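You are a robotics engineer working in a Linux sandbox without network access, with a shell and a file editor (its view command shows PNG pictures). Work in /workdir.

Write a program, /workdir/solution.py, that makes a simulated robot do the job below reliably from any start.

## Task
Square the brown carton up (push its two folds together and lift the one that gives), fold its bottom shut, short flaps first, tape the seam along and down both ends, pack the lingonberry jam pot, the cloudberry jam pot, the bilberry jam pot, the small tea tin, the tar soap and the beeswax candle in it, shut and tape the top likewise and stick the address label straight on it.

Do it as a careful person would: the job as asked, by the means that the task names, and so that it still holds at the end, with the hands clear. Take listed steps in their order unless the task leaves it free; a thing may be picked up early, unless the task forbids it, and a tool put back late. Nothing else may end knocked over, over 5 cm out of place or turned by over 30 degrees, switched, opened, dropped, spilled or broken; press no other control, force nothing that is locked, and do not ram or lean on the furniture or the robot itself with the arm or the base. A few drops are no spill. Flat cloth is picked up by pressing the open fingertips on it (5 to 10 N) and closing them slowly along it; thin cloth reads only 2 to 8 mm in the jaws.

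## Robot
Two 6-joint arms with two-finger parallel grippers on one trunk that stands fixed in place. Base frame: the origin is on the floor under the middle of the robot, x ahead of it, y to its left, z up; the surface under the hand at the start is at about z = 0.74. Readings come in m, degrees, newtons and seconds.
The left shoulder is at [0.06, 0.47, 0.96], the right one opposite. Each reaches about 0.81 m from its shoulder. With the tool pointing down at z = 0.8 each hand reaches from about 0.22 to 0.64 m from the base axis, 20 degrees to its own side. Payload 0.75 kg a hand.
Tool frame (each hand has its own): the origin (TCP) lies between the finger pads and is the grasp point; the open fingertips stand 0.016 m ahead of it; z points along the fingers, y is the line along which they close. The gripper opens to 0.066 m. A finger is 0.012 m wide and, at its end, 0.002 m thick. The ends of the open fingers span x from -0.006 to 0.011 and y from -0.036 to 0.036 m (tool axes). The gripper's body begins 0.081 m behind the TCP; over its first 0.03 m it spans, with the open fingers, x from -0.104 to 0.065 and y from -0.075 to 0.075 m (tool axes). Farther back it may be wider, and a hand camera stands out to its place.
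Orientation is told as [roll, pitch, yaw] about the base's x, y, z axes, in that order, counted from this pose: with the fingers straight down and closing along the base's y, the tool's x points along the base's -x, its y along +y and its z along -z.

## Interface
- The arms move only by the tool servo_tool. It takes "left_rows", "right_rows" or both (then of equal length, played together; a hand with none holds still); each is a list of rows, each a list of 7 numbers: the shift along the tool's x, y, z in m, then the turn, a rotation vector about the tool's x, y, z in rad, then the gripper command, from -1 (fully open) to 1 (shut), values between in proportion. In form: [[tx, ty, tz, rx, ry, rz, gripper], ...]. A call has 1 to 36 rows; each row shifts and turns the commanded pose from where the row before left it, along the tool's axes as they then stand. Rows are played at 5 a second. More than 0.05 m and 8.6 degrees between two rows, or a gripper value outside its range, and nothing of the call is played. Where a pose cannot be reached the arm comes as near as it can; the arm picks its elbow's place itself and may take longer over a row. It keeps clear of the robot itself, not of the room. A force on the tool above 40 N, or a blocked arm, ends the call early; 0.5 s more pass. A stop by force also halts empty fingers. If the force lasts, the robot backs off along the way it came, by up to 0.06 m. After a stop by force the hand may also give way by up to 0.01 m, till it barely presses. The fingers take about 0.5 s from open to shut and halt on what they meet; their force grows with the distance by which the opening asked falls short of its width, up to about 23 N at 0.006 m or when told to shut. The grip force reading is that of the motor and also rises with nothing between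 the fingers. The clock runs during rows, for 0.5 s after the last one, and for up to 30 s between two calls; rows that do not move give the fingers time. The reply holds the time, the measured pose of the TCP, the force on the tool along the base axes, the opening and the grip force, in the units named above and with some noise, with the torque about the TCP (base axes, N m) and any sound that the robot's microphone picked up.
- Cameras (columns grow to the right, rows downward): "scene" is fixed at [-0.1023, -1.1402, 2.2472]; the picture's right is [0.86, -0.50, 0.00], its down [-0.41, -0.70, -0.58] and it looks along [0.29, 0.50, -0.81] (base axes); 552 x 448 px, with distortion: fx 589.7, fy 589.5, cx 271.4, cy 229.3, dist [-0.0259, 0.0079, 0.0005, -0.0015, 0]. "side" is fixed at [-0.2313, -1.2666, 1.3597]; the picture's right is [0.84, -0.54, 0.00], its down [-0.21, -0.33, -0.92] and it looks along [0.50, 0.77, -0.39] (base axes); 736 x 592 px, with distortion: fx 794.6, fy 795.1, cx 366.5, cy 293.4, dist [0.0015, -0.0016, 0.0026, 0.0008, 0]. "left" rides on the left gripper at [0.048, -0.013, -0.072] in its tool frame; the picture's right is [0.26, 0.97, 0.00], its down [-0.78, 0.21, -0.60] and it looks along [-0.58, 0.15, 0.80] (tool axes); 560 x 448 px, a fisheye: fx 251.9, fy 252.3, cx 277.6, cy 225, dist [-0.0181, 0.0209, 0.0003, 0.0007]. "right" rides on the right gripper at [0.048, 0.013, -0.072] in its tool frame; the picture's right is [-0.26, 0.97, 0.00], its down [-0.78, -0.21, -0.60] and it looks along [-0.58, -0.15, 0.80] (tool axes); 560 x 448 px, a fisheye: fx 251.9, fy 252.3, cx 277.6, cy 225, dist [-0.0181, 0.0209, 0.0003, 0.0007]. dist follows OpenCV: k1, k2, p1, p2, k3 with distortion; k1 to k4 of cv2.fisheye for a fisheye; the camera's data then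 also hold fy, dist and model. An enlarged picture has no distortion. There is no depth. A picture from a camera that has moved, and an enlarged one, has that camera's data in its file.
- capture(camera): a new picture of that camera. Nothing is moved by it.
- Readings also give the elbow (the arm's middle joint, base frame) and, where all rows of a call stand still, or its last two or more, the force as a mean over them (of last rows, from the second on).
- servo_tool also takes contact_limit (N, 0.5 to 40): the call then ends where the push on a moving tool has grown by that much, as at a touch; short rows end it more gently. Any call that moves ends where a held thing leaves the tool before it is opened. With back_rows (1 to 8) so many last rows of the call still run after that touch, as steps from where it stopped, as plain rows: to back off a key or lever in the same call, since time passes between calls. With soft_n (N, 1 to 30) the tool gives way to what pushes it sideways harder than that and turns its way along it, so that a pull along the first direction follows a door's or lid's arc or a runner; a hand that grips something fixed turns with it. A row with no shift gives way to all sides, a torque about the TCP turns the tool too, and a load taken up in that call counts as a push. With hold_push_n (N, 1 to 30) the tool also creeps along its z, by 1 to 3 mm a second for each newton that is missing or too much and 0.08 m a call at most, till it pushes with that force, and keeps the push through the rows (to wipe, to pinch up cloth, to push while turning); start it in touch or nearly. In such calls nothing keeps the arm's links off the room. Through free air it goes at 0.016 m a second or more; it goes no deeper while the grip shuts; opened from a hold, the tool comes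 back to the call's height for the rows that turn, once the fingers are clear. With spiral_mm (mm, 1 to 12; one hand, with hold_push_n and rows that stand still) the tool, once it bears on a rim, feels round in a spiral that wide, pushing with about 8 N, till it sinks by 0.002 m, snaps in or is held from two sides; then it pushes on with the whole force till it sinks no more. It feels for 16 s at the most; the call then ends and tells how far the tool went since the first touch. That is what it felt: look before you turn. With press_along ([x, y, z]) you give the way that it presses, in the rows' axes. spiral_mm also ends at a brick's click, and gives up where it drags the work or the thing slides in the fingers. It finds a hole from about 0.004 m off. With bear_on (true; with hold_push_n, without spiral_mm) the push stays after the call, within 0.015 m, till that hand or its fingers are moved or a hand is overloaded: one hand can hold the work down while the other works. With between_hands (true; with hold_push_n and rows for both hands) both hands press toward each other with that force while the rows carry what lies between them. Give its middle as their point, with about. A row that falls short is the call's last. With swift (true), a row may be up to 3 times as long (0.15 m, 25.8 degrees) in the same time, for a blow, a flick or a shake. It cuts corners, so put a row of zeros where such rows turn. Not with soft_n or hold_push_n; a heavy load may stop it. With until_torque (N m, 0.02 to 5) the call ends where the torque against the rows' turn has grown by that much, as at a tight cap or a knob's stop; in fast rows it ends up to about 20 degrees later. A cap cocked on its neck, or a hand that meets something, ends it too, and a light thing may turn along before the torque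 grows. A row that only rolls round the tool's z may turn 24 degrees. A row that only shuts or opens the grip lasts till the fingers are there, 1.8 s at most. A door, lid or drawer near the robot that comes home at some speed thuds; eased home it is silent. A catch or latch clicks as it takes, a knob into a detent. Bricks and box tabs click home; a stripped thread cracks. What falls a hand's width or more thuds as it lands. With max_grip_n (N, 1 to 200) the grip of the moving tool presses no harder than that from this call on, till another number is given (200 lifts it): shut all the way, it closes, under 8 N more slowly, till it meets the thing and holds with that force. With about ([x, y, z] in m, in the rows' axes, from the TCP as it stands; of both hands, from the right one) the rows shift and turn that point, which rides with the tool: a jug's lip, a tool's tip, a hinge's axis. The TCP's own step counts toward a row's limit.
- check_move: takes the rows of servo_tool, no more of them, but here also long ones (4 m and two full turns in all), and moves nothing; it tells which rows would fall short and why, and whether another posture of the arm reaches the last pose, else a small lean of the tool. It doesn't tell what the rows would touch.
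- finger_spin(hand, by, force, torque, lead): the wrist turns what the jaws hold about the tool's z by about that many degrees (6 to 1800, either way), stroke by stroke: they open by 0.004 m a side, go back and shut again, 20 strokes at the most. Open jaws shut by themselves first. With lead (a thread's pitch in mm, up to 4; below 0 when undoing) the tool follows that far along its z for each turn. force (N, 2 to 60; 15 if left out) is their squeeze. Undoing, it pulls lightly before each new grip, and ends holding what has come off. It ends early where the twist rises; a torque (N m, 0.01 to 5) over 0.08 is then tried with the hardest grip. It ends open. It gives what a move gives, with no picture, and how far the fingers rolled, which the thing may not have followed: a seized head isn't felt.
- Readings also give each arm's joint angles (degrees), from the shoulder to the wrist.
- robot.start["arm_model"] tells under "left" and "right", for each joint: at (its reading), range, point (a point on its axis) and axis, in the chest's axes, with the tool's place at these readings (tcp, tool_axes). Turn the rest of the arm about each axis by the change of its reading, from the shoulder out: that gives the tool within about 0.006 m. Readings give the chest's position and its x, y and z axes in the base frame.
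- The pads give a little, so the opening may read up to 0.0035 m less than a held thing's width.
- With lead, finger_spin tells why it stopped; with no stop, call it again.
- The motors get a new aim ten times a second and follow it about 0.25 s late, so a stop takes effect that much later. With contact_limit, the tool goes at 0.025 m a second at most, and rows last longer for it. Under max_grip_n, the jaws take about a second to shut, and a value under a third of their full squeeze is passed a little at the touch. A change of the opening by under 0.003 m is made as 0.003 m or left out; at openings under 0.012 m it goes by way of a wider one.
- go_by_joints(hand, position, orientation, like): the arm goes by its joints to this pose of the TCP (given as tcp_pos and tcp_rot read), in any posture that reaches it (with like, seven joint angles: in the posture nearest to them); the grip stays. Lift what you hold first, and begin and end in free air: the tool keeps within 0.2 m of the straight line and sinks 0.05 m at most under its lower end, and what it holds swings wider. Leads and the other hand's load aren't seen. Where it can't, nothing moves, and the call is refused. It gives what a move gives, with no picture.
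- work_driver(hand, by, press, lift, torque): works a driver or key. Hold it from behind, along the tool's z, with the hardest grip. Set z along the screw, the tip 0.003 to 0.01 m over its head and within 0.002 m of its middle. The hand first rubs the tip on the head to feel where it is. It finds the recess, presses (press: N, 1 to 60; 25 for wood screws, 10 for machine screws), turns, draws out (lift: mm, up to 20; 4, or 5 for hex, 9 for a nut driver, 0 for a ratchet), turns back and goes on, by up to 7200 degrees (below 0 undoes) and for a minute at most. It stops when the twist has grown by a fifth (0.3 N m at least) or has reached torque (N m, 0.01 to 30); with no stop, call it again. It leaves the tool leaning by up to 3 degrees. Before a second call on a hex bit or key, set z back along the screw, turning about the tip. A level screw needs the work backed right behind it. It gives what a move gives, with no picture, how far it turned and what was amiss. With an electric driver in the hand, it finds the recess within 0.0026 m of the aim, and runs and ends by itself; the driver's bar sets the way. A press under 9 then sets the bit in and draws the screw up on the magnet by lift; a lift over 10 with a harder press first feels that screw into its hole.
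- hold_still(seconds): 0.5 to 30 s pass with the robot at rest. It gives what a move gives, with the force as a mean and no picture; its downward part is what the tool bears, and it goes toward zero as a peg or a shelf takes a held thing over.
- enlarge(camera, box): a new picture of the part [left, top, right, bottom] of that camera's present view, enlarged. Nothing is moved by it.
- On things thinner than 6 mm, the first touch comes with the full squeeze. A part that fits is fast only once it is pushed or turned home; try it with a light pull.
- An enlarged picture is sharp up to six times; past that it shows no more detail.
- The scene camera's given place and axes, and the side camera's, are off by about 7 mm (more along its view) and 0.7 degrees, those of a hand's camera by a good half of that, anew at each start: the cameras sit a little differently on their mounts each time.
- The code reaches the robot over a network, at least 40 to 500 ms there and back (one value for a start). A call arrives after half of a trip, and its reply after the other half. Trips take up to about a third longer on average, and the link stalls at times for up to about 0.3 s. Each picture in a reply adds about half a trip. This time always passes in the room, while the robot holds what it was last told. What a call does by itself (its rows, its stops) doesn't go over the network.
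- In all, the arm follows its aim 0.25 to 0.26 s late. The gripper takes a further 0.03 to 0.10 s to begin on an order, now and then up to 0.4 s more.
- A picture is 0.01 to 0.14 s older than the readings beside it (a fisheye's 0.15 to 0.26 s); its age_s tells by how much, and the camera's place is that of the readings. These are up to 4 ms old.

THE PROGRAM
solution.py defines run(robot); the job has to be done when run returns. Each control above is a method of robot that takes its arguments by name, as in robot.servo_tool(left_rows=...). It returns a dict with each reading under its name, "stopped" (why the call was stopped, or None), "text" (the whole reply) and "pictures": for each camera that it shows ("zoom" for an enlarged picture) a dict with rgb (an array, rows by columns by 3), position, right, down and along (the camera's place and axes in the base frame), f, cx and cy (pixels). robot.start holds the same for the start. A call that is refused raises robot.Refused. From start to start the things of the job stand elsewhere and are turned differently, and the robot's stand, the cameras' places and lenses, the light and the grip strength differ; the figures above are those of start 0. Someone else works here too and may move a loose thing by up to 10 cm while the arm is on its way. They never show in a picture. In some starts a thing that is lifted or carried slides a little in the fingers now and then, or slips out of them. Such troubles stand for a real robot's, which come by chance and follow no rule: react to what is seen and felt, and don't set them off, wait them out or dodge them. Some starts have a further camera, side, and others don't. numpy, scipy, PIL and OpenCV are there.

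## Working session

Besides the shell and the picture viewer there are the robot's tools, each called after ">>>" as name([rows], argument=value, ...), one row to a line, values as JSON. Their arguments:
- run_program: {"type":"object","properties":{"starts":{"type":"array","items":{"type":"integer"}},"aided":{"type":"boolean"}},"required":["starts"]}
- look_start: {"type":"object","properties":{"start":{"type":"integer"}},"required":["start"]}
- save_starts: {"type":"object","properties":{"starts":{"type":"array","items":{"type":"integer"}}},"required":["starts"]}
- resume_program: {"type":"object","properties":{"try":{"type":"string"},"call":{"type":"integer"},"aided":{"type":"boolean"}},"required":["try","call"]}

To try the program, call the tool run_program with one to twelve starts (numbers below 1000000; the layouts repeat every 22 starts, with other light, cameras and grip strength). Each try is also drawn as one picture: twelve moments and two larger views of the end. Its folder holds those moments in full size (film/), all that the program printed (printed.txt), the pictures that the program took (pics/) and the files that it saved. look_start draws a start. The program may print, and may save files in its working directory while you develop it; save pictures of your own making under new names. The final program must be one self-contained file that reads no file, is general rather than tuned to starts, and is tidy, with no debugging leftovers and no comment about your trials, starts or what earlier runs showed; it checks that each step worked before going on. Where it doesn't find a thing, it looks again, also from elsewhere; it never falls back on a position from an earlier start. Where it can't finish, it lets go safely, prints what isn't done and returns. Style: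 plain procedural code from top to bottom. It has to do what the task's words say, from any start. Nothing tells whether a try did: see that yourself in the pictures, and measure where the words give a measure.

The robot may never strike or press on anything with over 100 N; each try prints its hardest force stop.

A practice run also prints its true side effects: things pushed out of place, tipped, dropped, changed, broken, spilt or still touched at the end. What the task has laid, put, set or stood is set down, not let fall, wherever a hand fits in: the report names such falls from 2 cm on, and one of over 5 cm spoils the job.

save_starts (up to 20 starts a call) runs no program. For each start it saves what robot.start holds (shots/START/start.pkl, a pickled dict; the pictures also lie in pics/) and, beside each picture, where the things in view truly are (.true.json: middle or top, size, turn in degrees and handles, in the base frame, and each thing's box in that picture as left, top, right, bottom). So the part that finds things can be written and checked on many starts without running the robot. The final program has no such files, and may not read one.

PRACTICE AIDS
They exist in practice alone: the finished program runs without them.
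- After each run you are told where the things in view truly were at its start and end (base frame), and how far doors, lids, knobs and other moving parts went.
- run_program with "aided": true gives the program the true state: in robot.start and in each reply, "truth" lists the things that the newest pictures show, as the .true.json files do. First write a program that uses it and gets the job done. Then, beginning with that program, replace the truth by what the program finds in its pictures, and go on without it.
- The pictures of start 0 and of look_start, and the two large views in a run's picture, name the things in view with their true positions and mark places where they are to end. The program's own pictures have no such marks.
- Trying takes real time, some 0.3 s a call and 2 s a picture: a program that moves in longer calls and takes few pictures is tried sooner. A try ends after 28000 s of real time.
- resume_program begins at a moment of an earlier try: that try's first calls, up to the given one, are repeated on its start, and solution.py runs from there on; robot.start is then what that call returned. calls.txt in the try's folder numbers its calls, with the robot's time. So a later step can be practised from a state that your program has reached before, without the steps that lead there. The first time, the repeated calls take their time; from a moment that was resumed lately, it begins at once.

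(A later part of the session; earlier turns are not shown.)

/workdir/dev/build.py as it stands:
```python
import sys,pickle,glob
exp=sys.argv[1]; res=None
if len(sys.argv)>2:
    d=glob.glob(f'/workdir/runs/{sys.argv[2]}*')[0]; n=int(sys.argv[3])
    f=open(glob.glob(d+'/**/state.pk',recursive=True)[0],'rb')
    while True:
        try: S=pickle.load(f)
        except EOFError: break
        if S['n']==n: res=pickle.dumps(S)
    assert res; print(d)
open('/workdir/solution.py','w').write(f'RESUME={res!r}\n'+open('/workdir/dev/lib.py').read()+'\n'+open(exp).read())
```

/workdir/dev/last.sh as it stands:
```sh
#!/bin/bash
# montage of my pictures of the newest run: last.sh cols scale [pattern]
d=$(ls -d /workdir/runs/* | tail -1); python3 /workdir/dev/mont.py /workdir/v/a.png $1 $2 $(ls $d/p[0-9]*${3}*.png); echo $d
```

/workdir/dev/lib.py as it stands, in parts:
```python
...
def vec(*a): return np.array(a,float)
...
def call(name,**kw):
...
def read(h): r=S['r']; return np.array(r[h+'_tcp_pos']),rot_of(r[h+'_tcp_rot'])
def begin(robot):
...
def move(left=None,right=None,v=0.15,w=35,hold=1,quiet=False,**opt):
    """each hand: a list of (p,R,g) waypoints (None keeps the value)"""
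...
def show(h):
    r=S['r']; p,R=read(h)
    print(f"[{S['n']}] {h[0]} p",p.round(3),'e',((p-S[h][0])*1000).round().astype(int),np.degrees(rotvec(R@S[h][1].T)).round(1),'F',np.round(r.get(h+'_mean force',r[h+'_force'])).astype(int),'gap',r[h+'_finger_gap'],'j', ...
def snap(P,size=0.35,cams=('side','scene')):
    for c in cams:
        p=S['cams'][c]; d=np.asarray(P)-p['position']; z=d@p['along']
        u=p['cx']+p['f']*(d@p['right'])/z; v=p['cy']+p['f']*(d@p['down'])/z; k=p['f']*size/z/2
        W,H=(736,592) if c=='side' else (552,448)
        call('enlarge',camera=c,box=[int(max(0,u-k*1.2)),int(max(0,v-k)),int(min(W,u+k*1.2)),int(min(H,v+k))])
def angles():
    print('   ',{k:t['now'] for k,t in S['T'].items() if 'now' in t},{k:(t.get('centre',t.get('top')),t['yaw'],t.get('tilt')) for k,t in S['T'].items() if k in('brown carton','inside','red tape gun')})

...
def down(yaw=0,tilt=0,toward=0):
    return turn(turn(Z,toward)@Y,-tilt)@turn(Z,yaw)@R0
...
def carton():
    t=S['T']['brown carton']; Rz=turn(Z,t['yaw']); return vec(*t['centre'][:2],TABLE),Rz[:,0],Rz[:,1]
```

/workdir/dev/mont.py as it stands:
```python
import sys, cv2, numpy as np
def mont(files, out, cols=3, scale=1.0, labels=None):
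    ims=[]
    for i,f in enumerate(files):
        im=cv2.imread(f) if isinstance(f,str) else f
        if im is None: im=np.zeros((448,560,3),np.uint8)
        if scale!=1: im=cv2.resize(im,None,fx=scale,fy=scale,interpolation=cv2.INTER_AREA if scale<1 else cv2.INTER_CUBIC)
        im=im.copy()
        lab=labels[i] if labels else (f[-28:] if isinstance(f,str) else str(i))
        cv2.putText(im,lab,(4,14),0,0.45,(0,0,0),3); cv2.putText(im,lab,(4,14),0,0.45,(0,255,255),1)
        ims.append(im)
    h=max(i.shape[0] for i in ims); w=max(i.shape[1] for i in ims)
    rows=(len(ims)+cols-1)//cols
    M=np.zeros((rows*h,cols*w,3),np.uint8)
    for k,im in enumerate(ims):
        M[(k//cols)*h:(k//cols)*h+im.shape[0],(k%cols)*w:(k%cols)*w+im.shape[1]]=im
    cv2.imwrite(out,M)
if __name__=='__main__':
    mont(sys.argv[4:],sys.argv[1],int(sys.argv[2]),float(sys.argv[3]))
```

>>> resume_program(try="008_start11", call=38, aided=true)

```text
start 11: the program ran to its end; ended at 63 s after 12 calls; force stops 0; side effects: parcel is still touched; parcel right is still touched; parcel back is still touched; parcel left is still touched; picture: runs/009_start11/film.png
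truly, at the start (base frame, m): brown carton middle [0.463, -0.125, 0.742], turned -96.0 degrees; lingonberry jam pot middle [0.582, 0.04, 0.771], turned -177.0 degrees; brown carton inside top [0.422, -0.121, 0.818], turned -96.0 degrees; cloudberry jam pot middle [0.36, 0.078, 0.771], turned 178.0 degrees; bilberry jam pot middle [0.352, 0.171, 0.771], turned 70.0 degrees; small tea tin middle [0.45, 0.185, 0.774], turned -1.0 degrees; tar soap middle [0.494, 0.282, 0.753], turned -86.0 degrees; beeswax candle middle [0.452, 0.042, 0.769], turned -46.0 degrees; address label middle [0.625, 0.159, 0.815], turned -93.0 degrees; brown carton left bottom flap middle [0.384, -0.087, 0.748], turned to 0.0 degrees (shut 90.0, open 0.0); brown carton front bottom flap middle [0.378, -0.117, 0.742], turned to 0.0 degrees (shut 90.0, open 0.0); brown carton left wall middle [0.466, -0.095, 0.748], turned to 2.0 degrees (shut 90.0, open 0.0); brown carton back bottom flap middle [0.363, -0.266, 0.751], turned to 0.0 degrees (shut 90.0, open 0.0); brown carton right bottom flap middle [0.364, -0.296, 0.744], turned to -0.0 degrees (shut 90.0, open 0.0); brown carton back wall middle [0.449, -0.274, 0.751], turned to 178.0 degrees (shut 90.0, open 0.0); brown carton right wall middle [0.446, -0.304, 0.744], turned to 2.0 degrees (shut 90.0, open 0.0)
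truly, at the end (base frame, m): brown carton middle [0.476, -0.099, 0.743], turned -96.0 degrees; lingonberry jam pot middle [0.588, 0.039, 0.771], turned 180.0 degrees; brown carton inside top [0.434, -0.095, 0.82], turned -96.0 degrees; cloudberry jam pot middle [0.418, 0.371, 0.771], turned 176.0 degrees; bilberry jam pot middle [0.352, 0.171, 0.771], turned 70.0 degrees; small tea tin middle [0.45, 0.185, 0.774], turned -1.0 degrees; tar soap middle [0.494, 0.282, 0.753], turned -86.0 degrees; beeswax candle middle [0.331, 0.297, 0.769], turned -47.0 degrees; address label middle [0.625, 0.159, 0.815], turned -93.0 degrees; brown carton left wall middle [0.48, -0.058, 0.785], turned to 30.2 degrees (shut 90.0, open 0.0); brown carton right wall middle [0.458, -0.269, 0.779], turned to 30.2 degrees (shut 90.0, open 0.0); brown carton left top flap middle [0.562, -0.067, 0.785], turned to 0.0 degrees (shut 90.0, open 0.0); brown carton back wall middle [0.462, -0.229, 0.821], turned to 149.8 degrees (shut 90.0, open 0.0); brown carton right bottom flap middle [0.376, -0.261, 0.779], turned to 0.0 degrees (shut 90.0, open 0.0); brown carton right top flap middle [0.54, -0.277, 0.779], turned to -0.0 degrees (shut 90.0, open 0.0); brown carton left bottom flap middle [0.398, -0.05, 0.785], turned to -0.0 degrees (shut 90.0, open 0.0)
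truly, parts that move: brown carton left bottom flap turns from 90 (shut) to 0 (open) degrees: 0 at the start, 0 to 0 on the way, -0 at the end; brown carton front bottom flap turns from 90 (shut) to 0 (open) degrees: 0 at the start, 0 to 0 on the way, 0 at the end; brown carton left wall turns from 90 (shut) to 0 (open) degrees: 2 at the start, 2 to 30.2 on the way, 30.2 at the end; brown carton back bottom flap turns from 90 (shut) to 0 (open) degrees: 0 at the start, 0 to 0 on the way, 0 at the end; brown carton right bottom flap turns from 90 (shut) to 0 (open) degrees: -0 at the start, -0 to -0 on the way, 0 at the end; brown carton back wall turns from 90 (shut) to 0 (open) degrees: 178 at the start, 149.8 to 178 on the way, 149.8 at the end; brown carton right wall turns from 90 (shut) to 0 (open) degrees: 2 at the start, 2 to 30.2 on the way, 30.2 at the end; brown carton right top flap turns from 90 (shut) to 0 (open) degrees: -0 at the start, -0 to -0 on the way, -0 at the end
 0.836], -97.0, None)}
[41] l p [0.495 0.01  0.768] e [20 17  3] [ 0.4 -0.5  1.9] F [-11  16   8] gap 0.0657 j [ 38  60  55  37  50 -77]
[41] r p [ 0.44  -0.356  0.826] e [  0 -18  -6] [-0.3  0.8 -0.8] F [-3 -9 -3] gap 0.066 j [ 10  20 112  20  46 -87]
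    {'left wall': 2.0, 'right wall': 2.0, 'left top flap': 0.0, 'back wall': 178.0, 'right bottom flap': -0.0, 'right top flap': -0.0, 'left bottom flap': 0.0} {'brown carton': ([0.471, -0.102, 0.761], -97.0, 11), 'inside': ([0.431, -0.083, 0.837], -97.0, None)}
[43] l p [0.498 0.011 0.768] e [24 21  3] [ 0.5 -0.8  2. ] F [-13  19   8] gap 0.0654 j [ 38  60  54  37  50 -76]
[43] r p [ 0.443 -0.354  0.828] e [  2 -22  -4] [-0.5  0.3 -0.6] F [ -6 -12  -1] gap 0.066 j [ 10  20 111  20  46 -87]
    {'left wall': 2.0, 'right wall': 2.0, 'left top flap': 0.0, 'back wall': 178.0, 'right bottom flap': -0.0, 'right top flap': -0.0, 'left bottom flap': 0.0} {'brown carton': ([0.473, -0.101, 0.762], -97.0, 11), 'inside': ([0.433, -0.081, 0.837], -97.0, None)}
[45] l p [0.502 0.012 0.768] e [28 25  3] [ 0.6 -1.2  2. ] F [-12  20   9] gap 0.0654 j [ 38  61  53  36  51 -76]
[45] r p [ 0.445 -0.352  0.829] e [  3 -26  -3] [-0.6 -0.  -0.6] F [ -7 -13   2] gap 0.066 j [ 10  20 111  19  46 -86]
    {'left wall': 2.0, 'right wall': 2.0, 'left top flap': 0.0, 'back wall': 178.0, 'right bottom flap': -0.0, 'right top flap': -0.0, 'left bottom flap': 0.0} {'brown carton': ([0.475, -0.099, 0.762], -97.0, 11), 'inside': ([0.435, -0.079, 0.837], -97.0, None)}
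[47] l p [0.504 0.012 0.768] e [30 28  3] [ 0.7 -1.5  2. ] F [-13  21   9] gap 0.0654 j [ 38  61  53  36  51 -76]
[47] r p [ 0.449 -0.352  0.832] e [  6 -32   0] [-0.7 -0.4 -1.3] F [ -9 -16   3] gap 0.066 j [ 10  20 110  19  46 -85]
    {'left wall': 2.0, 'right wall': 2.0, 'left top flap': 0.0, 'back wall': 178.0, 'right top flap': -0.0, 'right bottom flap': -0.0, 'left bottom flap': 0.0} {'brown carton': ([0.475, -0.098, 0.762], -97.0, 11), 'inside': ([0.435, -0.079, 0.837], -97.0, None)}
[49] l p [0.508 0.012 0.768] e [34 32  3] [ 0.7 -1.3  2.7] F [-12  22  10] gap 0.0657 j [ 37  62  52  36  51 -75]
[49] r p [ 0.448 -0.34   0.831] e [  4 -26  -1] [-0.6 -0.1 -1.2] F [ -9 -17   5] gap 0.066 j [ 12  21 110  19  46 -84]
    {'left wall': 30.2, 'right wall': 30.2, 'left top flap': 0.0, 'back wall': 149.8, 'right bottom flap': 0.0, 'right top flap': -0.0, 'left bottom flap': -0.0} {'brown carton': ([0.476, -0.099, 0.743], -96.0, 1), 'inside': ([0.434, -0.096, 0.82], -96.0, None)}
```

```bash
cd /workdir
cat > dev/e.py <<'EOF'
def run(robot):
    begin(robot)
    O,ex,ey=carton(); az=np.degrees(np.arctan2(ex[1],ex[0]))
    B=O+0.105*ex+0.003*Z
    pr=read('right')[0]; d=pr-B; print('rel',d@ex,d@ey,d[2])
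    def arc(a): a=np.radians(a); return B+0.15*(np.cos(a)*ex+np.sin(a)*Z)+0.016*ex+0.008*Z+(d@ey)*ey
    pl=read('left')[0]-0.002*Z
    move(left=(pl,),right=(arc(36),),v=0.05)
    move(right=[(arc(a),) for a in (45,55,65)],v=0.06,hold=3); snap(O+0.07*Z,0.4,['side']); angles()
    move(right=[(arc(a)+0.02*ex,) for a in (60,50,40,30)],v=0.06,hold=5); snap(O+0.07*Z,0.4,['side']); angles()
    call('hold_still',seconds=10); snap(O+0.07*Z,0.4,['side']); angles()
EOF
python3 dev/build.py dev/e.py 009 50
```

```text
/workdir/runs/009_start11
```

>>> resume_program(try="009_start11", call=50, aided=true)

```text
start 11: the program ran to its end; ended at 82 s after 7 calls; force stops 0; side effects: none; picture: runs/010_start11/film.png
truly, at the start (base frame, m): brown carton middle [0.463, -0.125, 0.742], turned -96.0 degrees; lingonberry jam pot middle [0.582, 0.04, 0.771], turned -177.0 degrees; brown carton inside top [0.422, -0.121, 0.818], turned -96.0 degrees; cloudberry jam pot middle [0.36, 0.078, 0.771], turned 178.0 degrees; bilberry jam pot middle [0.352, 0.171, 0.771], turned 70.0 degrees; small tea tin middle [0.45, 0.185, 0.774], turned -1.0 degrees; tar soap middle [0.494, 0.282, 0.753], turned -86.0 degrees; beeswax candle middle [0.452, 0.042, 0.769], turned -46.0 degrees; address label middle [0.625, 0.159, 0.815], turned -93.0 degrees; brown carton left bottom flap middle [0.384, -0.087, 0.748], turned to 0.0 degrees (shut 90.0, open 0.0); brown carton front bottom flap middle [0.378, -0.117, 0.742], turned to 0.0 degrees (shut 90.0, open 0.0); brown carton left wall middle [0.466, -0.095, 0.748], turned to 2.0 degrees (shut 90.0, open 0.0); brown carton back bottom flap middle [0.363, -0.266, 0.751], turned to 0.0 degrees (shut 90.0,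 open 0.0); brown carton right bottom flap middle [0.364, -0.296, 0.744], turned to -0.0 degrees (shut 90.0, open 0.0); brown carton back wall middle [0.449, -0.274, 0.751], turned to 178.0 degrees (shut 90.0, open 0.0); brown carton right wall middle [0.446, -0.304, 0.744], turned to 2.0 degrees (shut 90.0, open 0.0)
truly, at the end (base frame, m): brown carton middle [0.476, -0.104, 0.742], turned -96.0 degrees; lingonberry jam pot middle [0.592, 0.039, 0.771], turned 179.0 degrees; brown carton inside top [0.434, -0.1, 0.818], turned -96.0 degrees; cloudberry jam pot middle [0.418, 0.371, 0.771], turned 176.0 degrees; bilberry jam pot middle [0.352, 0.171, 0.771], turned 70.0 degrees; small tea tin middle [0.45, 0.185, 0.774], turned -1.0 degrees; tar soap middle [0.494, 0.282, 0.753], turned -86.0 degrees; beeswax candle middle [0.331, 0.297, 0.769], turned -47.0 degrees; address label middle [0.625, 0.159, 0.815], turned -93.0 degrees; brown carton left wall middle [0.48, -0.071, 0.766], turned to 15.7 degrees (shut 90.0, open 0.0); brown carton right wall middle [0.458, -0.281, 0.762], turned to 15.7 degrees (shut 90.0, open 0.0); brown carton left top flap middle [0.562, -0.079, 0.766], turned to 0.1 degrees (shut 90.0, open 0.0); brown carton back wall middle [0.461, -0.248, 0.786], turned to 164.3 degrees (shut 90.0, open 0.0); brown carton left bottom flap middle [0.398, -0.063, 0.766], turned to 0.0 degrees (shut 90.0, open 0.0); brown carton right bottom flap middle [0.376, -0.273, 0.762], turned to -0.0 degrees (shut 90.0, open 0.0); brown carton right top flap middle [0.54, -0.289, 0.762], turned to -0.1 degrees (shut 90.0, open 0.0)
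truly, parts that move: brown carton left bottom flap turns from 90 (shut) to 0 (open) degrees: 0 at the start, 0 to 0 on the way, 0 at the end; brown carton front bottom flap turns from 90 (shut) to 0 (open) degrees: 0 at the start, 0 to 0 on the way, 0 at the end; brown carton left wall turns from 90 (shut) to 0 (open) degrees: 2 at the start, 2 to 54.8 on the way, 15.7 at the end; brown carton back bottom flap turns from 90 (shut) to 0 (open) degrees: 0 at the start, 0 to 0 on the way, 0 at the end; brown carton right bottom flap turns from 90 (shut) to 0 (open) degrees: -0 at the start, -0 to -0 on the way, -0 at the end; brown carton back wall turns from 90 (shut) to 0 (open) degrees: 178 at the start, 125.2 to 178 on the way, 164.3 at the end; brown carton right wall turns from 90 (shut) to 0 (open) degrees: 2 at the start, 2 to 54.8 on the way, 15.7 at the end; brown carton left top flap turns from 90 (shut) to 0 (open) degrees: 0 at the start, 0 to 0.1 on the way, 0.1 at the end
rel 0.13726102922873468 -0.0031943257557983462 0.08840000000000003
[51] l p [0.508 0.012 0.767] e [0 0 1] [ 0.3 -0.3 -0.2] F [-17  13   6] gap 0.0654 j [ 37  64  48  36  55 -77]
[51] r p [ 0.445 -0.342  0.833] e [-2 -2 -6] [ 0.1  0.8 -0.6] F [ 0 -2 -3] gap 0.066 j [ 11  21 110  20  48 -85]
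[52] r p [ 0.456 -0.295  0.882] e [  3 -13  -5] [-0.1  0.8 -1.6] F [-1 -5 -3] gap 0.066 j [ 18  18 102  17  55 -74]
    {'left wall': 54.8, 'right wall': 54.8, 'left top flap': 0.1, 'back wall': 125.2, 'right top flap': -0.0, 'left bottom flap': -0.0, 'right bottom flap': 0.0} {'brown carton': ([0.472, -0.098, 0.744], -98.0, 1), 'inside': ([0.432, -0.093, 0.821], -98.0, None)}
[54] r p [ 0.447 -0.364  0.83 ] e [2 4 4] [ 0.8 -0.5  0.3] F [1 0 4] gap 0.066 j [  8  20 111  21  46 -91]
    {'left wall': 15.7, 'right wall': 15.7, 'left top flap': 0.1, 'back wall': 164.3, 'left bottom flap': 0.0, 'right bottom flap': -0.0, 'right top flap': -0.1} {'brown carton': ([0.476, -0.104, 0.742], -96.0, 0), 'inside': ([0.434, -0.1, 0.818], -96.0, None)}
    {'left wall': 15.7, 'right wall': 15.7, 'left top flap': 0.1, 'back wall': 164.3, 'left bottom flap': 0.0, 'right bottom flap': -0.0, 'right top flap': -0.1} {'brown carton': ([0.476, -0.104, 0.742], -96.0, 0), 'inside': ([0.434, -0.1, 0.818], -96.0, None)}
```

```bash
cd /workdir; dev/last.sh 3 0.7
```

```text
/workdir/runs/010_start11
```

View /workdir/v/a.png

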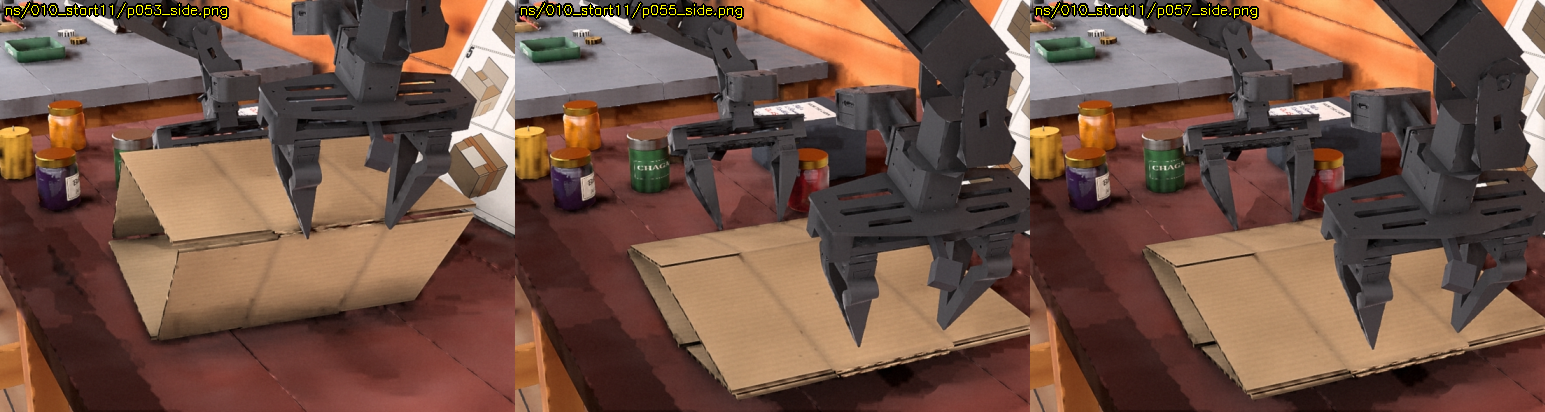

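```bash
cd /workdir
cat > dev/e.py <<'EOF'
def run(robot):
    begin(robot)
    O,ex,ey=carton(); az=np.degrees(np.arctan2(ex[1],ex[0]))
    A=O-0.107*ex; B=O+0.105*ex+0.003*Z
    RL=down(az,46,az)
    pl=A-0.012*ex-0.02*ey+0.011*Z-0.016*RL[:,2]
    move(left=[(read('left')[0]+0.02*Z-0.01*ex,),(pl+0.02*Z-0.005*ex,RL),(pl,)],v=0.06)
    def arc(a): a=np.radians(a); return B+0.15*(np.cos(a)*ex+np.sin(a)*Z)+0.012*ex+0.002*Z-0.01*ey
    move(right=[(arc(16)+0.02*ex+0.04*Z,),(arc(16)+0.02*ex,)],v=0.06)
    move(right=[(arc(a),) for a in range(16,61,9)],v=0.06); snap(O+0.07*Z,0.4,['side']); angles()
    move(right=[(arc(a),) for a in range(70,96,5)],v=0.06,hold=3); show('left'); snap(O+0.07*Z,0.4,['side']); angles()
    move(right=[(arc(a)+0.02*ex,) for a in (90,75,60,45,30)],v=0.06,hold=5); snap(O+0.07*Z,0.4,['side']); angles()
EOF
python3 dev/build.py dev/e.py 010 57
```

```text
/workdir/runs/010_start11
```

>>> resume_program(try="010_start11", call=57, aided=true)

```text
start 11: the program ran to its end; ended at 99 s after 8 calls; force stops 0; side effects: none; picture: runs/011_start11/film.png
truly, at the start (base frame, m): brown carton middle [0.463, -0.125, 0.742], turned -96.0 degrees; lingonberry jam pot middle [0.582, 0.04, 0.771], turned -177.0 degrees; brown carton inside top [0.422, -0.121, 0.818], turned -96.0 degrees; cloudberry jam pot middle [0.36, 0.078, 0.771], turned 178.0 degrees; bilberry jam pot middle [0.352, 0.171, 0.771], turned 70.0 degrees; small tea tin middle [0.45, 0.185, 0.774], turned -1.0 degrees; tar soap middle [0.494, 0.282, 0.753], turned -86.0 degrees; beeswax candle middle [0.452, 0.042, 0.769], turned -46.0 degrees; address label middle [0.625, 0.159, 0.815], turned -93.0 degrees; brown carton left bottom flap middle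 [0.384, -0.087, 0.748], turned to 0.0 degrees (shut 90.0, open 0.0); brown carton front bottom flap middle [0.378, -0.117, 0.742], turned to 0.0 degrees (shut 90.0, open 0.0); brown carton left wall middle [0.466, -0.095, 0.748], turned to 2.0 degrees (shut 90.0, open 0.0); brown carton back bottom flap middle [0.363, -0.266, 0.751], turned to 0.0 degrees (shut 90.0, open 0.0); brown carton right bottom flap middle [0.364, -0.296, 0.744], turned to -0.0 degrees (shut 90.0, open 0.0); brown carton back wall middle [0.449, -0.274, 0.751], turned to 178.0 degrees (shut 90.0, open 0.0); brown carton right wall middle [0.446, -0.304, 0.744], turned to 2.0 degrees (shut 90.0, open 0.0)
truly, at the end (base frame, m): brown carton middle [0.476, -0.098, 0.742], turned -96.0 degrees; lingonberry jam pot middle [0.592, 0.039, 0.771], turned 179.0 degrees; brown carton inside top [0.434, -0.093, 0.818], turned -96.0 degrees; cloudberry jam pot middle [0.418, 0.371, 0.771], turned 176.0 degrees; bilberry jam pot middle [0.352, 0.171, 0.771], turned 70.0 degrees; small tea tin middle [0.45, 0.185, 0.774], turned -1.0 degrees; tar soap middle [0.494, 0.282, 0.753], turned -86.0 degrees; beeswax candle middle [0.331, 0.297, 0.769], turned -47.0 degrees; address label middle [0.625, 0.159, 0.815], turned -93.0 degrees; brown carton left wall middle [0.48, -0.063, 0.769], turned to 18.0 degrees (shut 90.0, open 0.0); brown carton left bottom flap middle [0.398, -0.055, 0.769], turned to 0.0 degrees (shut 90.0, open 0.0); brown carton right wall middle [0.459, -0.274, 0.765], turned to 18.0 degrees (shut 90.0, open 0.0); brown carton right bottom flap middle [0.377, -0.265, 0.765], turned to -0.0 degrees (shut 90.0, open 0.0); brown carton back wall middle [0.462, -0.239, 0.792], turned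 to 162.0 degrees (shut 90.0, open 0.0); brown carton front bottom flap middle [0.39, -0.089, 0.742], turned to 0.9 degrees (shut 90.0, open 0.0); brown carton left top flap middle [0.562, -0.072, 0.769], turned to 0.1 degrees (shut 90.0, open 0.0)
truly, parts that move: brown carton left bottom flap turns from 90 (shut) to 0 (open) degrees: 0 at the start, 0 to 0 on the way, 0 at the end; brown carton front bottom flap turns from 90 (shut) to 0 (open) degrees: 0 at the start, 0 to 0.9 on the way, 0.9 at the end; brown carton left wall turns from 90 (shut) to 0 (open) degrees: 2 at the start, 2 to 54.8 on the way, 18 at the end; brown carton back bottom flap turns from 90 (shut) to 0 (open) degrees: 0 at the start, 0 to 0 on the way, 0 at the end; brown carton right bottom flap turns from 90 (shut) to 0 (open) degrees: -0 at the start, -0 to -0 on the way, -0 at the end; brown carton back wall turns from 90 (shut) to 0 (open) degrees: 178 at the start, 125.2 to 178 on the way, 162 at the end; brown carton right wall turns from 90 (shut) to 0 (open) degrees: 2 at the start, 2 to 54.8 on the way, 18 at the end; brown carton left top flap turns from 90 (shut) to 0 (open) degrees: 0 at the start, 0 to 0.1 on the way, 0.1 at the end
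[58] l p [0.471 0.028 0.766] e [1 0 4] [-0.  -0.1 -0. ] F [-8  8  8] gap 0.0654 j [  35   55   72   61   46 -103]
[59] r p [ 0.439 -0.378  0.791] e [3 5 5] [ 0.8 -0.4  0.4] F [1 0 5] gap 0.066 j [  6  24 115  24  40 -97]
[60] r p [ 0.441 -0.312  0.855] e [-3  0 -8] [0.2 1.2 0. ] F [ 1  0 -7] gap 0.066 j [ 16  19 108  19  51 -80]
    {'left wall': 18.0, 'back wall': 162.0, 'right wall': 18.0, 'left bottom flap': 0.0, 'right bottom flap': -0.0, 'back bottom flap': 0.0, 'front bottom flap': 0.9} {'brown carton': ([0.476, -0.098, 0.742], -96.0, 0), 'inside': ([0.434, -0.093, 0.818], -96.0, None)}
[62] r p [ 0.454 -0.207  0.895] e [-1  0  1] [ 0.4 -0.   0. ] F [-9 -4 -1] gap 0.066 j [ 28  22  92  15  57 -63]
[62] l p [0.471 0.027 0.766] e [ 2 -1  4] [-0.1 -0.2 -0.1] F [-6  6  7] gap 0.0654 j [  35   55   72   61   46 -103]
    {'left wall': 18.0, 'left bottom flap': 0.0, 'back wall': 162.0, 'back bottom flap': 0.0, 'front bottom flap': 0.9, 'left top flap': 0.1, 'back top flap': 0.0} {'brown carton': ([0.476, -0.098, 0.742], -96.0, 0), 'inside': ([0.434, -0.093, 0.818], -96.0, None)}
[64] r p [ 0.44  -0.364  0.823] e [2 4 3] [ 0.7 -0.5  0.3] F [1 0 4] gap 0.066 j [  8  20 113  22  45 -92]
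    {'left wall': 18.0, 'left bottom flap': 0.0, 'right wall': 18.0, 'right bottom flap': -0.0, 'back wall': 162.0, 'front bottom flap': 0.9, 'left top flap': 0.1} {'brown carton': ([0.476, -0.098, 0.742], -96.0, 0), 'inside': ([0.434, -0.093, 0.818], -96.0, None)}
```

```bash
cd /workdir; dev/last.sh 3 0.7
```

```text
/workdir/runs/011_start11
```

View /workdir/v/a.png

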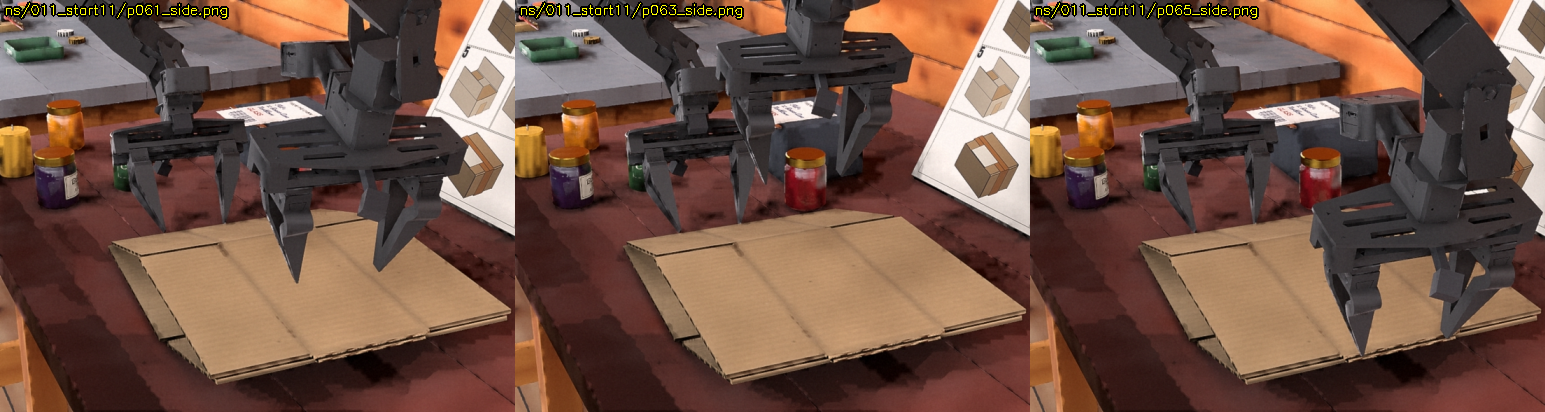

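```bash
cd /workdir; cat > dev/e.py <<'EOF'
def run(robot):
    begin(robot)
    O,ex,ey=carton(); az=np.degrees(np.arctan2(ex[1],ex[0]))
    A=O-0.107*ex; B=O+0.105*ex+0.003*Z
    RL=down(az,46,az); RR=down(az+180,25,az+180)
    pl=A-0.012*ex-0.02*ey+0.011*Z-0.016*RL[:,2]
    move(left=[(read('left')[0]+0.02*Z-0.01*ex,),(pl+0.02*Z-0.005*ex,RL),(pl,),(pl+0.008*ex,)],v=0.06)
    def arc(a): a=np.radians(a); return B+0.15*(np.cos(a)*ex+np.sin(a)*Z)+0.002*ex-0.004*Z-0.01*ey
    move(right=[(arc(16)+0.03*ex+0.04*Z,RR),(arc(16)+0.03*ex,)],v=0.06)
    move(right=[(arc(a),) for a in range(16,61,9)],v=0.06); snap(O+0.07*Z,0.4,['side']); angles()
    move(right=[(arc(a),) for a in range(70,96,5)],v=0.06,hold=3); show('left'); snap(O+0.07*Z,0.4,['side']); angles()
    move(right=[(arc(a)+0.03*ex,) for a in (90,75,60,45,30)],v=0.06,hold=5); snap(O+0.07*Z,0.4,['side']); angles()
EOF
python3 dev/build.py dev/e.py 010 57
```

```text
/workdir/runs/010_start11
```

>>> resume_program(try="010_start11", call=57, aided=true)

```text
start 11: the program ran to its end; ended at 99 s after 8 calls; force stops 0; side effects: none; picture: runs/012_start11/film.png
truly, at the start (base frame, m): brown carton middle [0.463, -0.125, 0.742], turned -96.0 degrees; lingonberry jam pot middle [0.582, 0.04, 0.771], turned -177.0 degrees; brown carton inside top [0.422, -0.121, 0.818], turned -96.0 degrees; cloudberry jam pot middle [0.36, 0.078, 0.771], turned 178.0 degrees; bilberry jam pot middle [0.352, 0.171, 0.771], turned 70.0 degrees; small tea tin middle [0.45, 0.185, 0.774], turned -1.0 degrees; tar soap middle [0.494, 0.282, 0.753], turned -86.0 degrees; beeswax candle middle [0.452, 0.042, 0.769], turned -46.0 degrees; address label middle [0.625, 0.159, 0.815], turned -93.0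 degrees; brown carton left bottom flap middle [0.384, -0.087, 0.748], turned to 0.0 degrees (shut 90.0, open 0.0); brown carton front bottom flap middle [0.378, -0.117, 0.742], turned to 0.0 degrees (shut 90.0, open 0.0); brown carton left wall middle [0.466, -0.095, 0.748], turned to 2.0 degrees (shut 90.0, open 0.0); brown carton back bottom flap middle [0.363, -0.266, 0.751], turned to 0.0 degrees (shut 90.0, open 0.0); brown carton right bottom flap middle [0.364, -0.296, 0.744], turned to -0.0 degrees (shut 90.0, open 0.0); brown carton back wall middle [0.449, -0.274, 0.751], turned to 178.0 degrees (shut 90.0, open 0.0); brown carton right wall middle [0.446, -0.304, 0.744], turned to 2.0 degrees (shut 90.0, open 0.0)
truly, at the end (base frame, m): brown carton middle [0.483, -0.105, 0.742], turned -95.0 degrees; lingonberry jam pot middle [0.592, 0.039, 0.771], turned 179.0 degrees; brown carton inside top [0.441, -0.102, 0.818], turned -95.0 degrees; cloudberry jam pot middle [0.418, 0.371, 0.771], turned 176.0 degrees; bilberry jam pot middle [0.352, 0.171, 0.771], turned 70.0 degrees; small tea tin middle [0.45, 0.185, 0.774], turned -1.0 degrees; tar soap middle [0.494, 0.282, 0.753], turned -86.0 degrees; beeswax candle middle [0.331, 0.297, 0.769], turned -47.0 degrees; address label middle [0.625, 0.159, 0.815], turned -93.0 degrees; brown carton left wall middle [0.487, -0.067, 0.778], turned to 25.6 degrees (shut 90.0, open 0.0); brown carton right wall middle [0.468, -0.278, 0.774], turned to 25.6 degrees (shut 90.0, open 0.0); brown carton left bottom flap middle [0.404, -0.06, 0.778], turned to 0.0 degrees (shut 90.0, open 0.0); brown carton right bottom flap middle [0.385, -0.271, 0.774], turned to 0.1 degrees (shut 90.0, open 0.0); brown carton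 back wall middle [0.471, -0.24, 0.811], turned to 154.4 degrees (shut 90.0, open 0.0); brown carton front bottom flap middle [0.397, -0.098, 0.742], turned to 0.9 degrees (shut 90.0, open 0.0); brown carton right top flap middle [0.55, -0.285, 0.774], turned to -0.1 degrees (shut 90.0, open 0.0)
truly, parts that move: brown carton left bottom flap turns from 90 (shut) to 0 (open) degrees: 0 at the start, 0 to 0 on the way, 0 at the end; brown carton front bottom flap turns from 90 (shut) to 0 (open) degrees: 0 at the start, 0 to 0.9 on the way, 0.9 at the end; brown carton left wall turns from 90 (shut) to 0 (open) degrees: 2 at the start, 2 to 57.8 on the way, 25.6 at the end; brown carton back bottom flap turns from 90 (shut) to 0 (open) degrees: 0 at the start, 0 to 0 on the way, 0 at the end; brown carton right bottom flap turns from 90 (shut) to 0 (open) degrees: -0 at the start, -0 to 0.1 on the way, 0.1 at the end; brown carton back wall turns from 90 (shut) to 0 (open) degrees: 178 at the start, 122.2 to 178 on the way, 154.4 at the end; brown carton right wall turns from 90 (shut) to 0 (open) degrees: 2 at the start, 2 to 57.8 on the way, 25.6 at the end; brown carton left top flap turns from 90 (shut) to 0 (open) degrees: 0.1 at the start, 0.1 to 0.1 on the way, 0.1 at the end
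[58] l p [0.475 0.024 0.766] e [6 4 4] [-0.1 -0.1  0.5] F [-10  10   8] gap 0.0654 j [  35   56   70   60   46 -102]
[59] r p [ 0.439 -0.378  0.785] e [2 4 5] [ 0.5 -0.6  0.2] F [1 0 5] gap 0.066 j [   1   26  116   40   41 -115]
[60] r p [ 0.446 -0.314  0.85 ] e [  1 -13  -7] [-0.   0.7 -0.9] F [-2 -7 -1] gap 0.066 j [ 11  19 111  33  48 -94]
    {'left wall': 46.0, 'right wall': 45.9, 'left bottom flap': 0.0, 'right bottom flap': -0.0, 'back wall': 134.1, 'right top flap': -0.1, 'left top flap': 0.1} {'brown carton': ([0.479, -0.098, 0.742], -95.0, 0), 'inside': ([0.437, -0.094, 0.818], -95.0, None)}
[62] r p [ 0.457 -0.199  0.89 ] e [ 1 -3  2] [ 0.5  0.  -0.6] F [-8 -5  1] gap 0.066 j [ 26  22  97  28  50 -74]
[62] l p [0.475 0.023 0.766] e [6 3 4] [-0.  -0.3  0.4] F [-5  6  6] gap 0.0657 j [  35   56   70   60   46 -101]
    {'right wall': 57.8, 'left wall': 57.8, 'right bottom flap': 0.1, 'left bottom flap': 0.0, 'right top flap': -0.1, 'back wall': 122.2, 'left top flap': 0.1} {'brown carton': ([0.482, -0.093, 0.789], -96.0, 27), 'inside': ([0.444, -0.054, 0.857], -96.0, None)}
[64] r p [ 0.44  -0.363  0.817] e [2 5 3] [ 0.9 -0.4  0.4] F [1 0 4] gap 0.066 j [   3   22  115   38   45 -109]
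    {'left wall': 25.6, 'right wall': 25.6, 'left bottom flap': 0.0, 'right bottom flap': 0.1, 'back wall': 154.4, 'front bottom flap': 0.9, 'right top flap': -0.1} {'brown carton': ([0.483, -0.105, 0.742], -95.0, 0), 'inside': ([0.441, -0.102, 0.818], -95.0, None)}
```

```bash
cd /workdir; dev/last.sh 3 0.7
```

```text
/workdir/runs/012_start11
```

View /workdir/v/a.png

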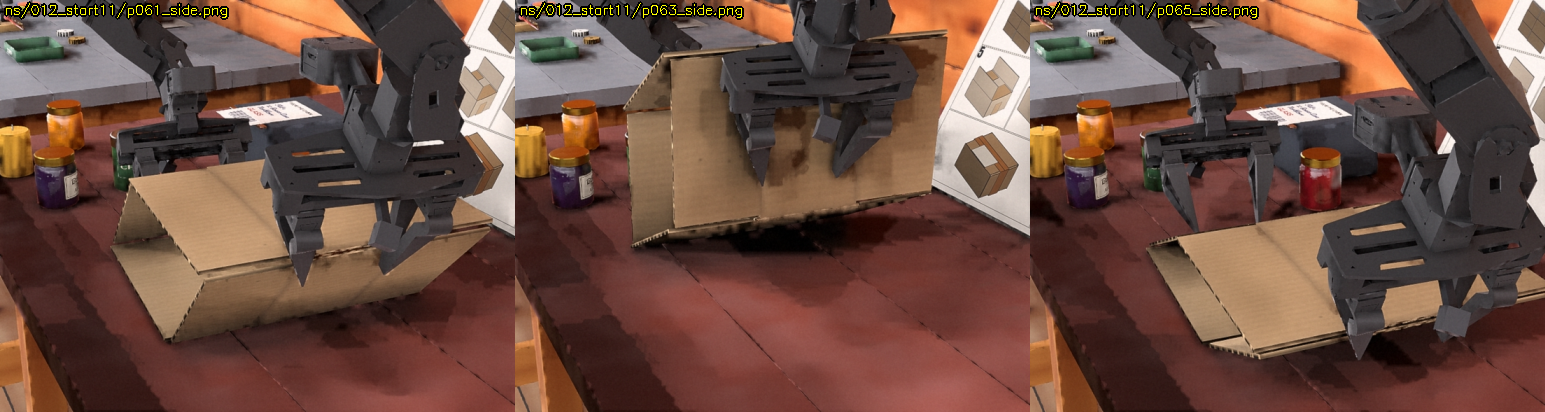

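```bash
cd /workdir
cat > dev/e.py <<'EOF'
def run(robot):
    begin(robot)
    O,ex,ey=carton(); az=np.degrees(np.arctan2(ex[1],ex[0]))
    A=O-0.107*ex
    RL=down(az,46,az)
    pl=A-0.012*ex-0.02*ey+0.011*Z-0.016*RL[:,2]
    move(left=[(read('left')[0]+0.02*Z-0.01*ex,),(pl+0.02*Z-0.005*ex,RL),(pl,),(pl+0.008*ex,)],v=0.06)
    def arc(th,out=0.):
        t=np.radians(th); c=vec(0.21+0.15*np.cos(t),0.15*np.sin(t)); e=np.arctan2(c[1],c[0])+np.radians(2); r=np.hypot(*c)+out
        R=down(az+180,20-np.degrees(e),az+180)
        return A+r*(np.cos(e)*ex+np.sin(e)*Z)-0.01*ey+0.009*R[:,0]-0.002*Z,R
    p,R=arc(12,0.03)
    move(right=[(p+0.04*Z,R),(p,)],v=0.06)
    move(right=[arc(a,-0.006) for a in range(14,61,9)],v=0.06); snap(O+0.07*Z,0.4,['side']); angles()
    move(right=[arc(a,-0.006) for a in range(70,91,5)],v=0.06,hold=3); show('left'); snap(O+0.07*Z,0.4,['side']); angles()
    move(right=[arc(a,o) for a,o in ((80,0),(70,0),(60,0.003),(50,0.01),(45,0.03))],v=0.06,hold=5); snap(O+0.07*Z,0.4,['side']); angles()
EOF
python3 dev/build.py dev/e.py 010 57
```

```text
/workdir/runs/010_start11
```

>>> resume_program(try="010_start11", call=57, aided=true)

```text
start 11: the program ran to its end; ended at 98 s after 8 calls; force stops 0; side effects: none; picture: runs/013_start11/film.png
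truly, at the start (base frame, m): brown carton middle [0.463, -0.125, 0.742], turned -96.0 degrees; lingonberry jam pot middle [0.582, 0.04, 0.771], turned -177.0 degrees; brown carton inside top [0.422, -0.121, 0.818], turned -96.0 degrees; cloudberry jam pot middle [0.36, 0.078, 0.771], turned 178.0 degrees; bilberry jam pot middle [0.352, 0.171, 0.771], turned 70.0 degrees; small tea tin middle [0.45, 0.185, 0.774], turned -1.0 degrees; tar soap middle [0.494, 0.282, 0.753], turned -86.0 degrees; beeswax candle middle [0.452, 0.042, 0.769], turned -46.0 degrees; address label middle [0.625, 0.159, 0.815], turned -93.0 degrees; brown carton left bottom flap middle [0.384, -0.087, 0.748], turned to 0.0 degrees (shut 90.0, open 0.0); brown carton front bottom flap middle [0.378, -0.117, 0.742], turned to 0.0 degrees (shut 90.0, open 0.0); brown carton left wall middle [0.466, -0.095, 0.748], turned to 2.0 degrees (shut 90.0, open 0.0); brown carton back bottom flap middle [0.363, -0.266, 0.751], turned to 0.0 degrees (shut 90.0, open 0.0); brown carton right bottom flap middle [0.364, -0.296, 0.744], turned to -0.0 degrees (shut 90.0, open 0.0); brown carton back wall middle [0.449, -0.274, 0.751], turned to 178.0 degrees (shut 90.0, open 0.0); brown carton right wall middle [0.446, -0.304, 0.744], turned to 2.0 degrees (shut 90.0, open 0.0)
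truly, at the end (base frame, m): brown carton middle [0.478, -0.101, 0.742], turned -95.0 degrees; lingonberry jam pot middle [0.592, 0.039, 0.771], turned 179.0 degrees; brown carton inside top [0.436, -0.098, 0.818], turned -95.0 degrees; cloudberry jam pot middle [0.418, 0.371, 0.771], turned 176.0 degrees; bilberry jam pot middle [0.352, 0.171, 0.771], turned 70.0 degrees; small tea tin middle [0.45, 0.185, 0.774], turned -1.0 degrees; tar soap middle [0.494, 0.282, 0.753], turned -86.0 degrees; beeswax candle middle [0.331, 0.297, 0.769], turned -47.0 degrees; address label middle [0.625, 0.159, 0.815], turned -93.0 degrees; brown carton left wall middle [0.482, -0.058, 0.787], turned to 33.4 degrees (shut 90.0, open 0.0); brown carton left bottom flap middle [0.399, -0.051, 0.787], turned to 0.0 degrees (shut 90.0, open 0.0); brown carton right wall middle [0.464, -0.269, 0.783], turned to 33.4 degrees (shut 90.0, open 0.0); brown carton back wall middle [0.467, -0.226, 0.828], turned to 146.6 degrees (shut 90.0, open 0.0); brown carton right bottom flap middle [0.381, -0.262, 0.783], turned to -0.0 degrees (shut 90.0, open 0.0); brown carton left top flap middle [0.564, -0.065, 0.787], turned to 0.1 degrees (shut 90.0, open 0.0); brown carton front bottom flap middle [0.392, -0.094, 0.742], turned to 0.9 degrees (shut 90.0, open 0.0)
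truly, parts that move: brown carton left bottom flap turns from 90 (shut) to 0 (open) degrees: 0 at the start, 0 to 0 on the way, 0 at the end; brown carton front bottom flap turns from 90 (shut) to 0 (open) degrees: 0 at the start, 0 to 0.9 on the way, 0.9 at the end; brown carton left wall turns from 90 (shut) to 0 (open) degrees: 2 at the start, 2 to 90 on the way, 33.4 at the end; brown carton back bottom flap turns from 90 (shut) to 0 (open) degrees: 0 at the start, 0 to 0 on the way, 0 at the end; brown carton right bottom flap turns from 90 (shut) to 0 (open) degrees: -0 at the start, -0 to -0 on the way, -0 at the end; brown carton back wall turns from 90 (shut) to 0 (open) degrees: 178 at the start, 90 to 178 on the way, 146.6 at the end; brown carton right wall turns from 90 (shut) to 0 (open) degrees: 2 at the start, 2 to 90 on the way, 33.4 at the end; brown carton left top flap turns from 90 (shut) to 0 (open) degrees: 0.1 at the start, 0.1 to 0.1 on the way, 0.1 at the end
[58] l p [0.475 0.024 0.766] e [6 4 4] [-0.  -0.1  0.6] F [-10  10   9] gap 0.0654 j [  35   56   70   60   46 -101]
[59] r p [ 0.439 -0.384  0.789] e [3 4 5] [ 0.7 -0.6  0.4] F [1 1 5] gap 0.066 j [  6  24 115  21  40 -95]
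[60] r p [ 0.449 -0.288  0.877] e [ 2 -6  2] [ 0.3 -0.  -0.7] F [-9 -8  0] gap 0.066 j [ 27  23  94  -5  66 -54]
    {'left wall': 57.0, 'right wall': 57.0, 'left bottom flap': 0.0, 'right bottom flap': -0.0, 'back wall': 123.0, 'left top flap': 0.1, 'right top flap': -0.1} {'brown carton': ([0.478, -0.101, 0.742], -94.0, 0), 'inside': ([0.436, -0.098, 0.819], -94.0, None)}
[62] r p [ 0.457 -0.206  0.901] e [ 1 -2  7] [ 0.5 -0.2  0.4] F [-9 -9  6] gap 0.066 j [ 39  36  68 -12  88 -44]
[62] l p [0.478 0.025 0.766] e [9 5 4] [-0.1 -0.1  0.9] F [-5  7  7] gap 0.0657 j [  35   56   70   60   46 -101]
    {'left wall': 90.0, 'right wall': 90.0, 'left bottom flap': 0.0, 'right bottom flap': -0.0, 'back wall': 90.0, 'left top flap': 0.1, 'right top flap': -0.1} {'brown carton': ([0.479, -0.102, 0.742], -94.0, 0), 'inside': ([0.437, -0.099, 0.818], -94.0, None)}
[64] r p [ 0.439 -0.342  0.86 ] e [-2  2 -6] [0.2 1.1 0.1] F [10  4 -3] gap 0.066 j [ 19  19 104   0  58 -66]
    {'left wall': 33.4, 'left bottom flap': 0.0, 'right wall': 33.4, 'back wall': 146.6, 'right bottom flap': -0.0, 'left top flap': 0.1, 'front bottom flap': 0.9} {'brown carton': ([0.478, -0.101, 0.742], -95.0, 0), 'inside': ([0.436, -0.098, 0.818], -95.0, None)}
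```

```bash
cd /workdir; dev/last.sh 3 0.7
```

```text
/workdir/runs/013_start11
```

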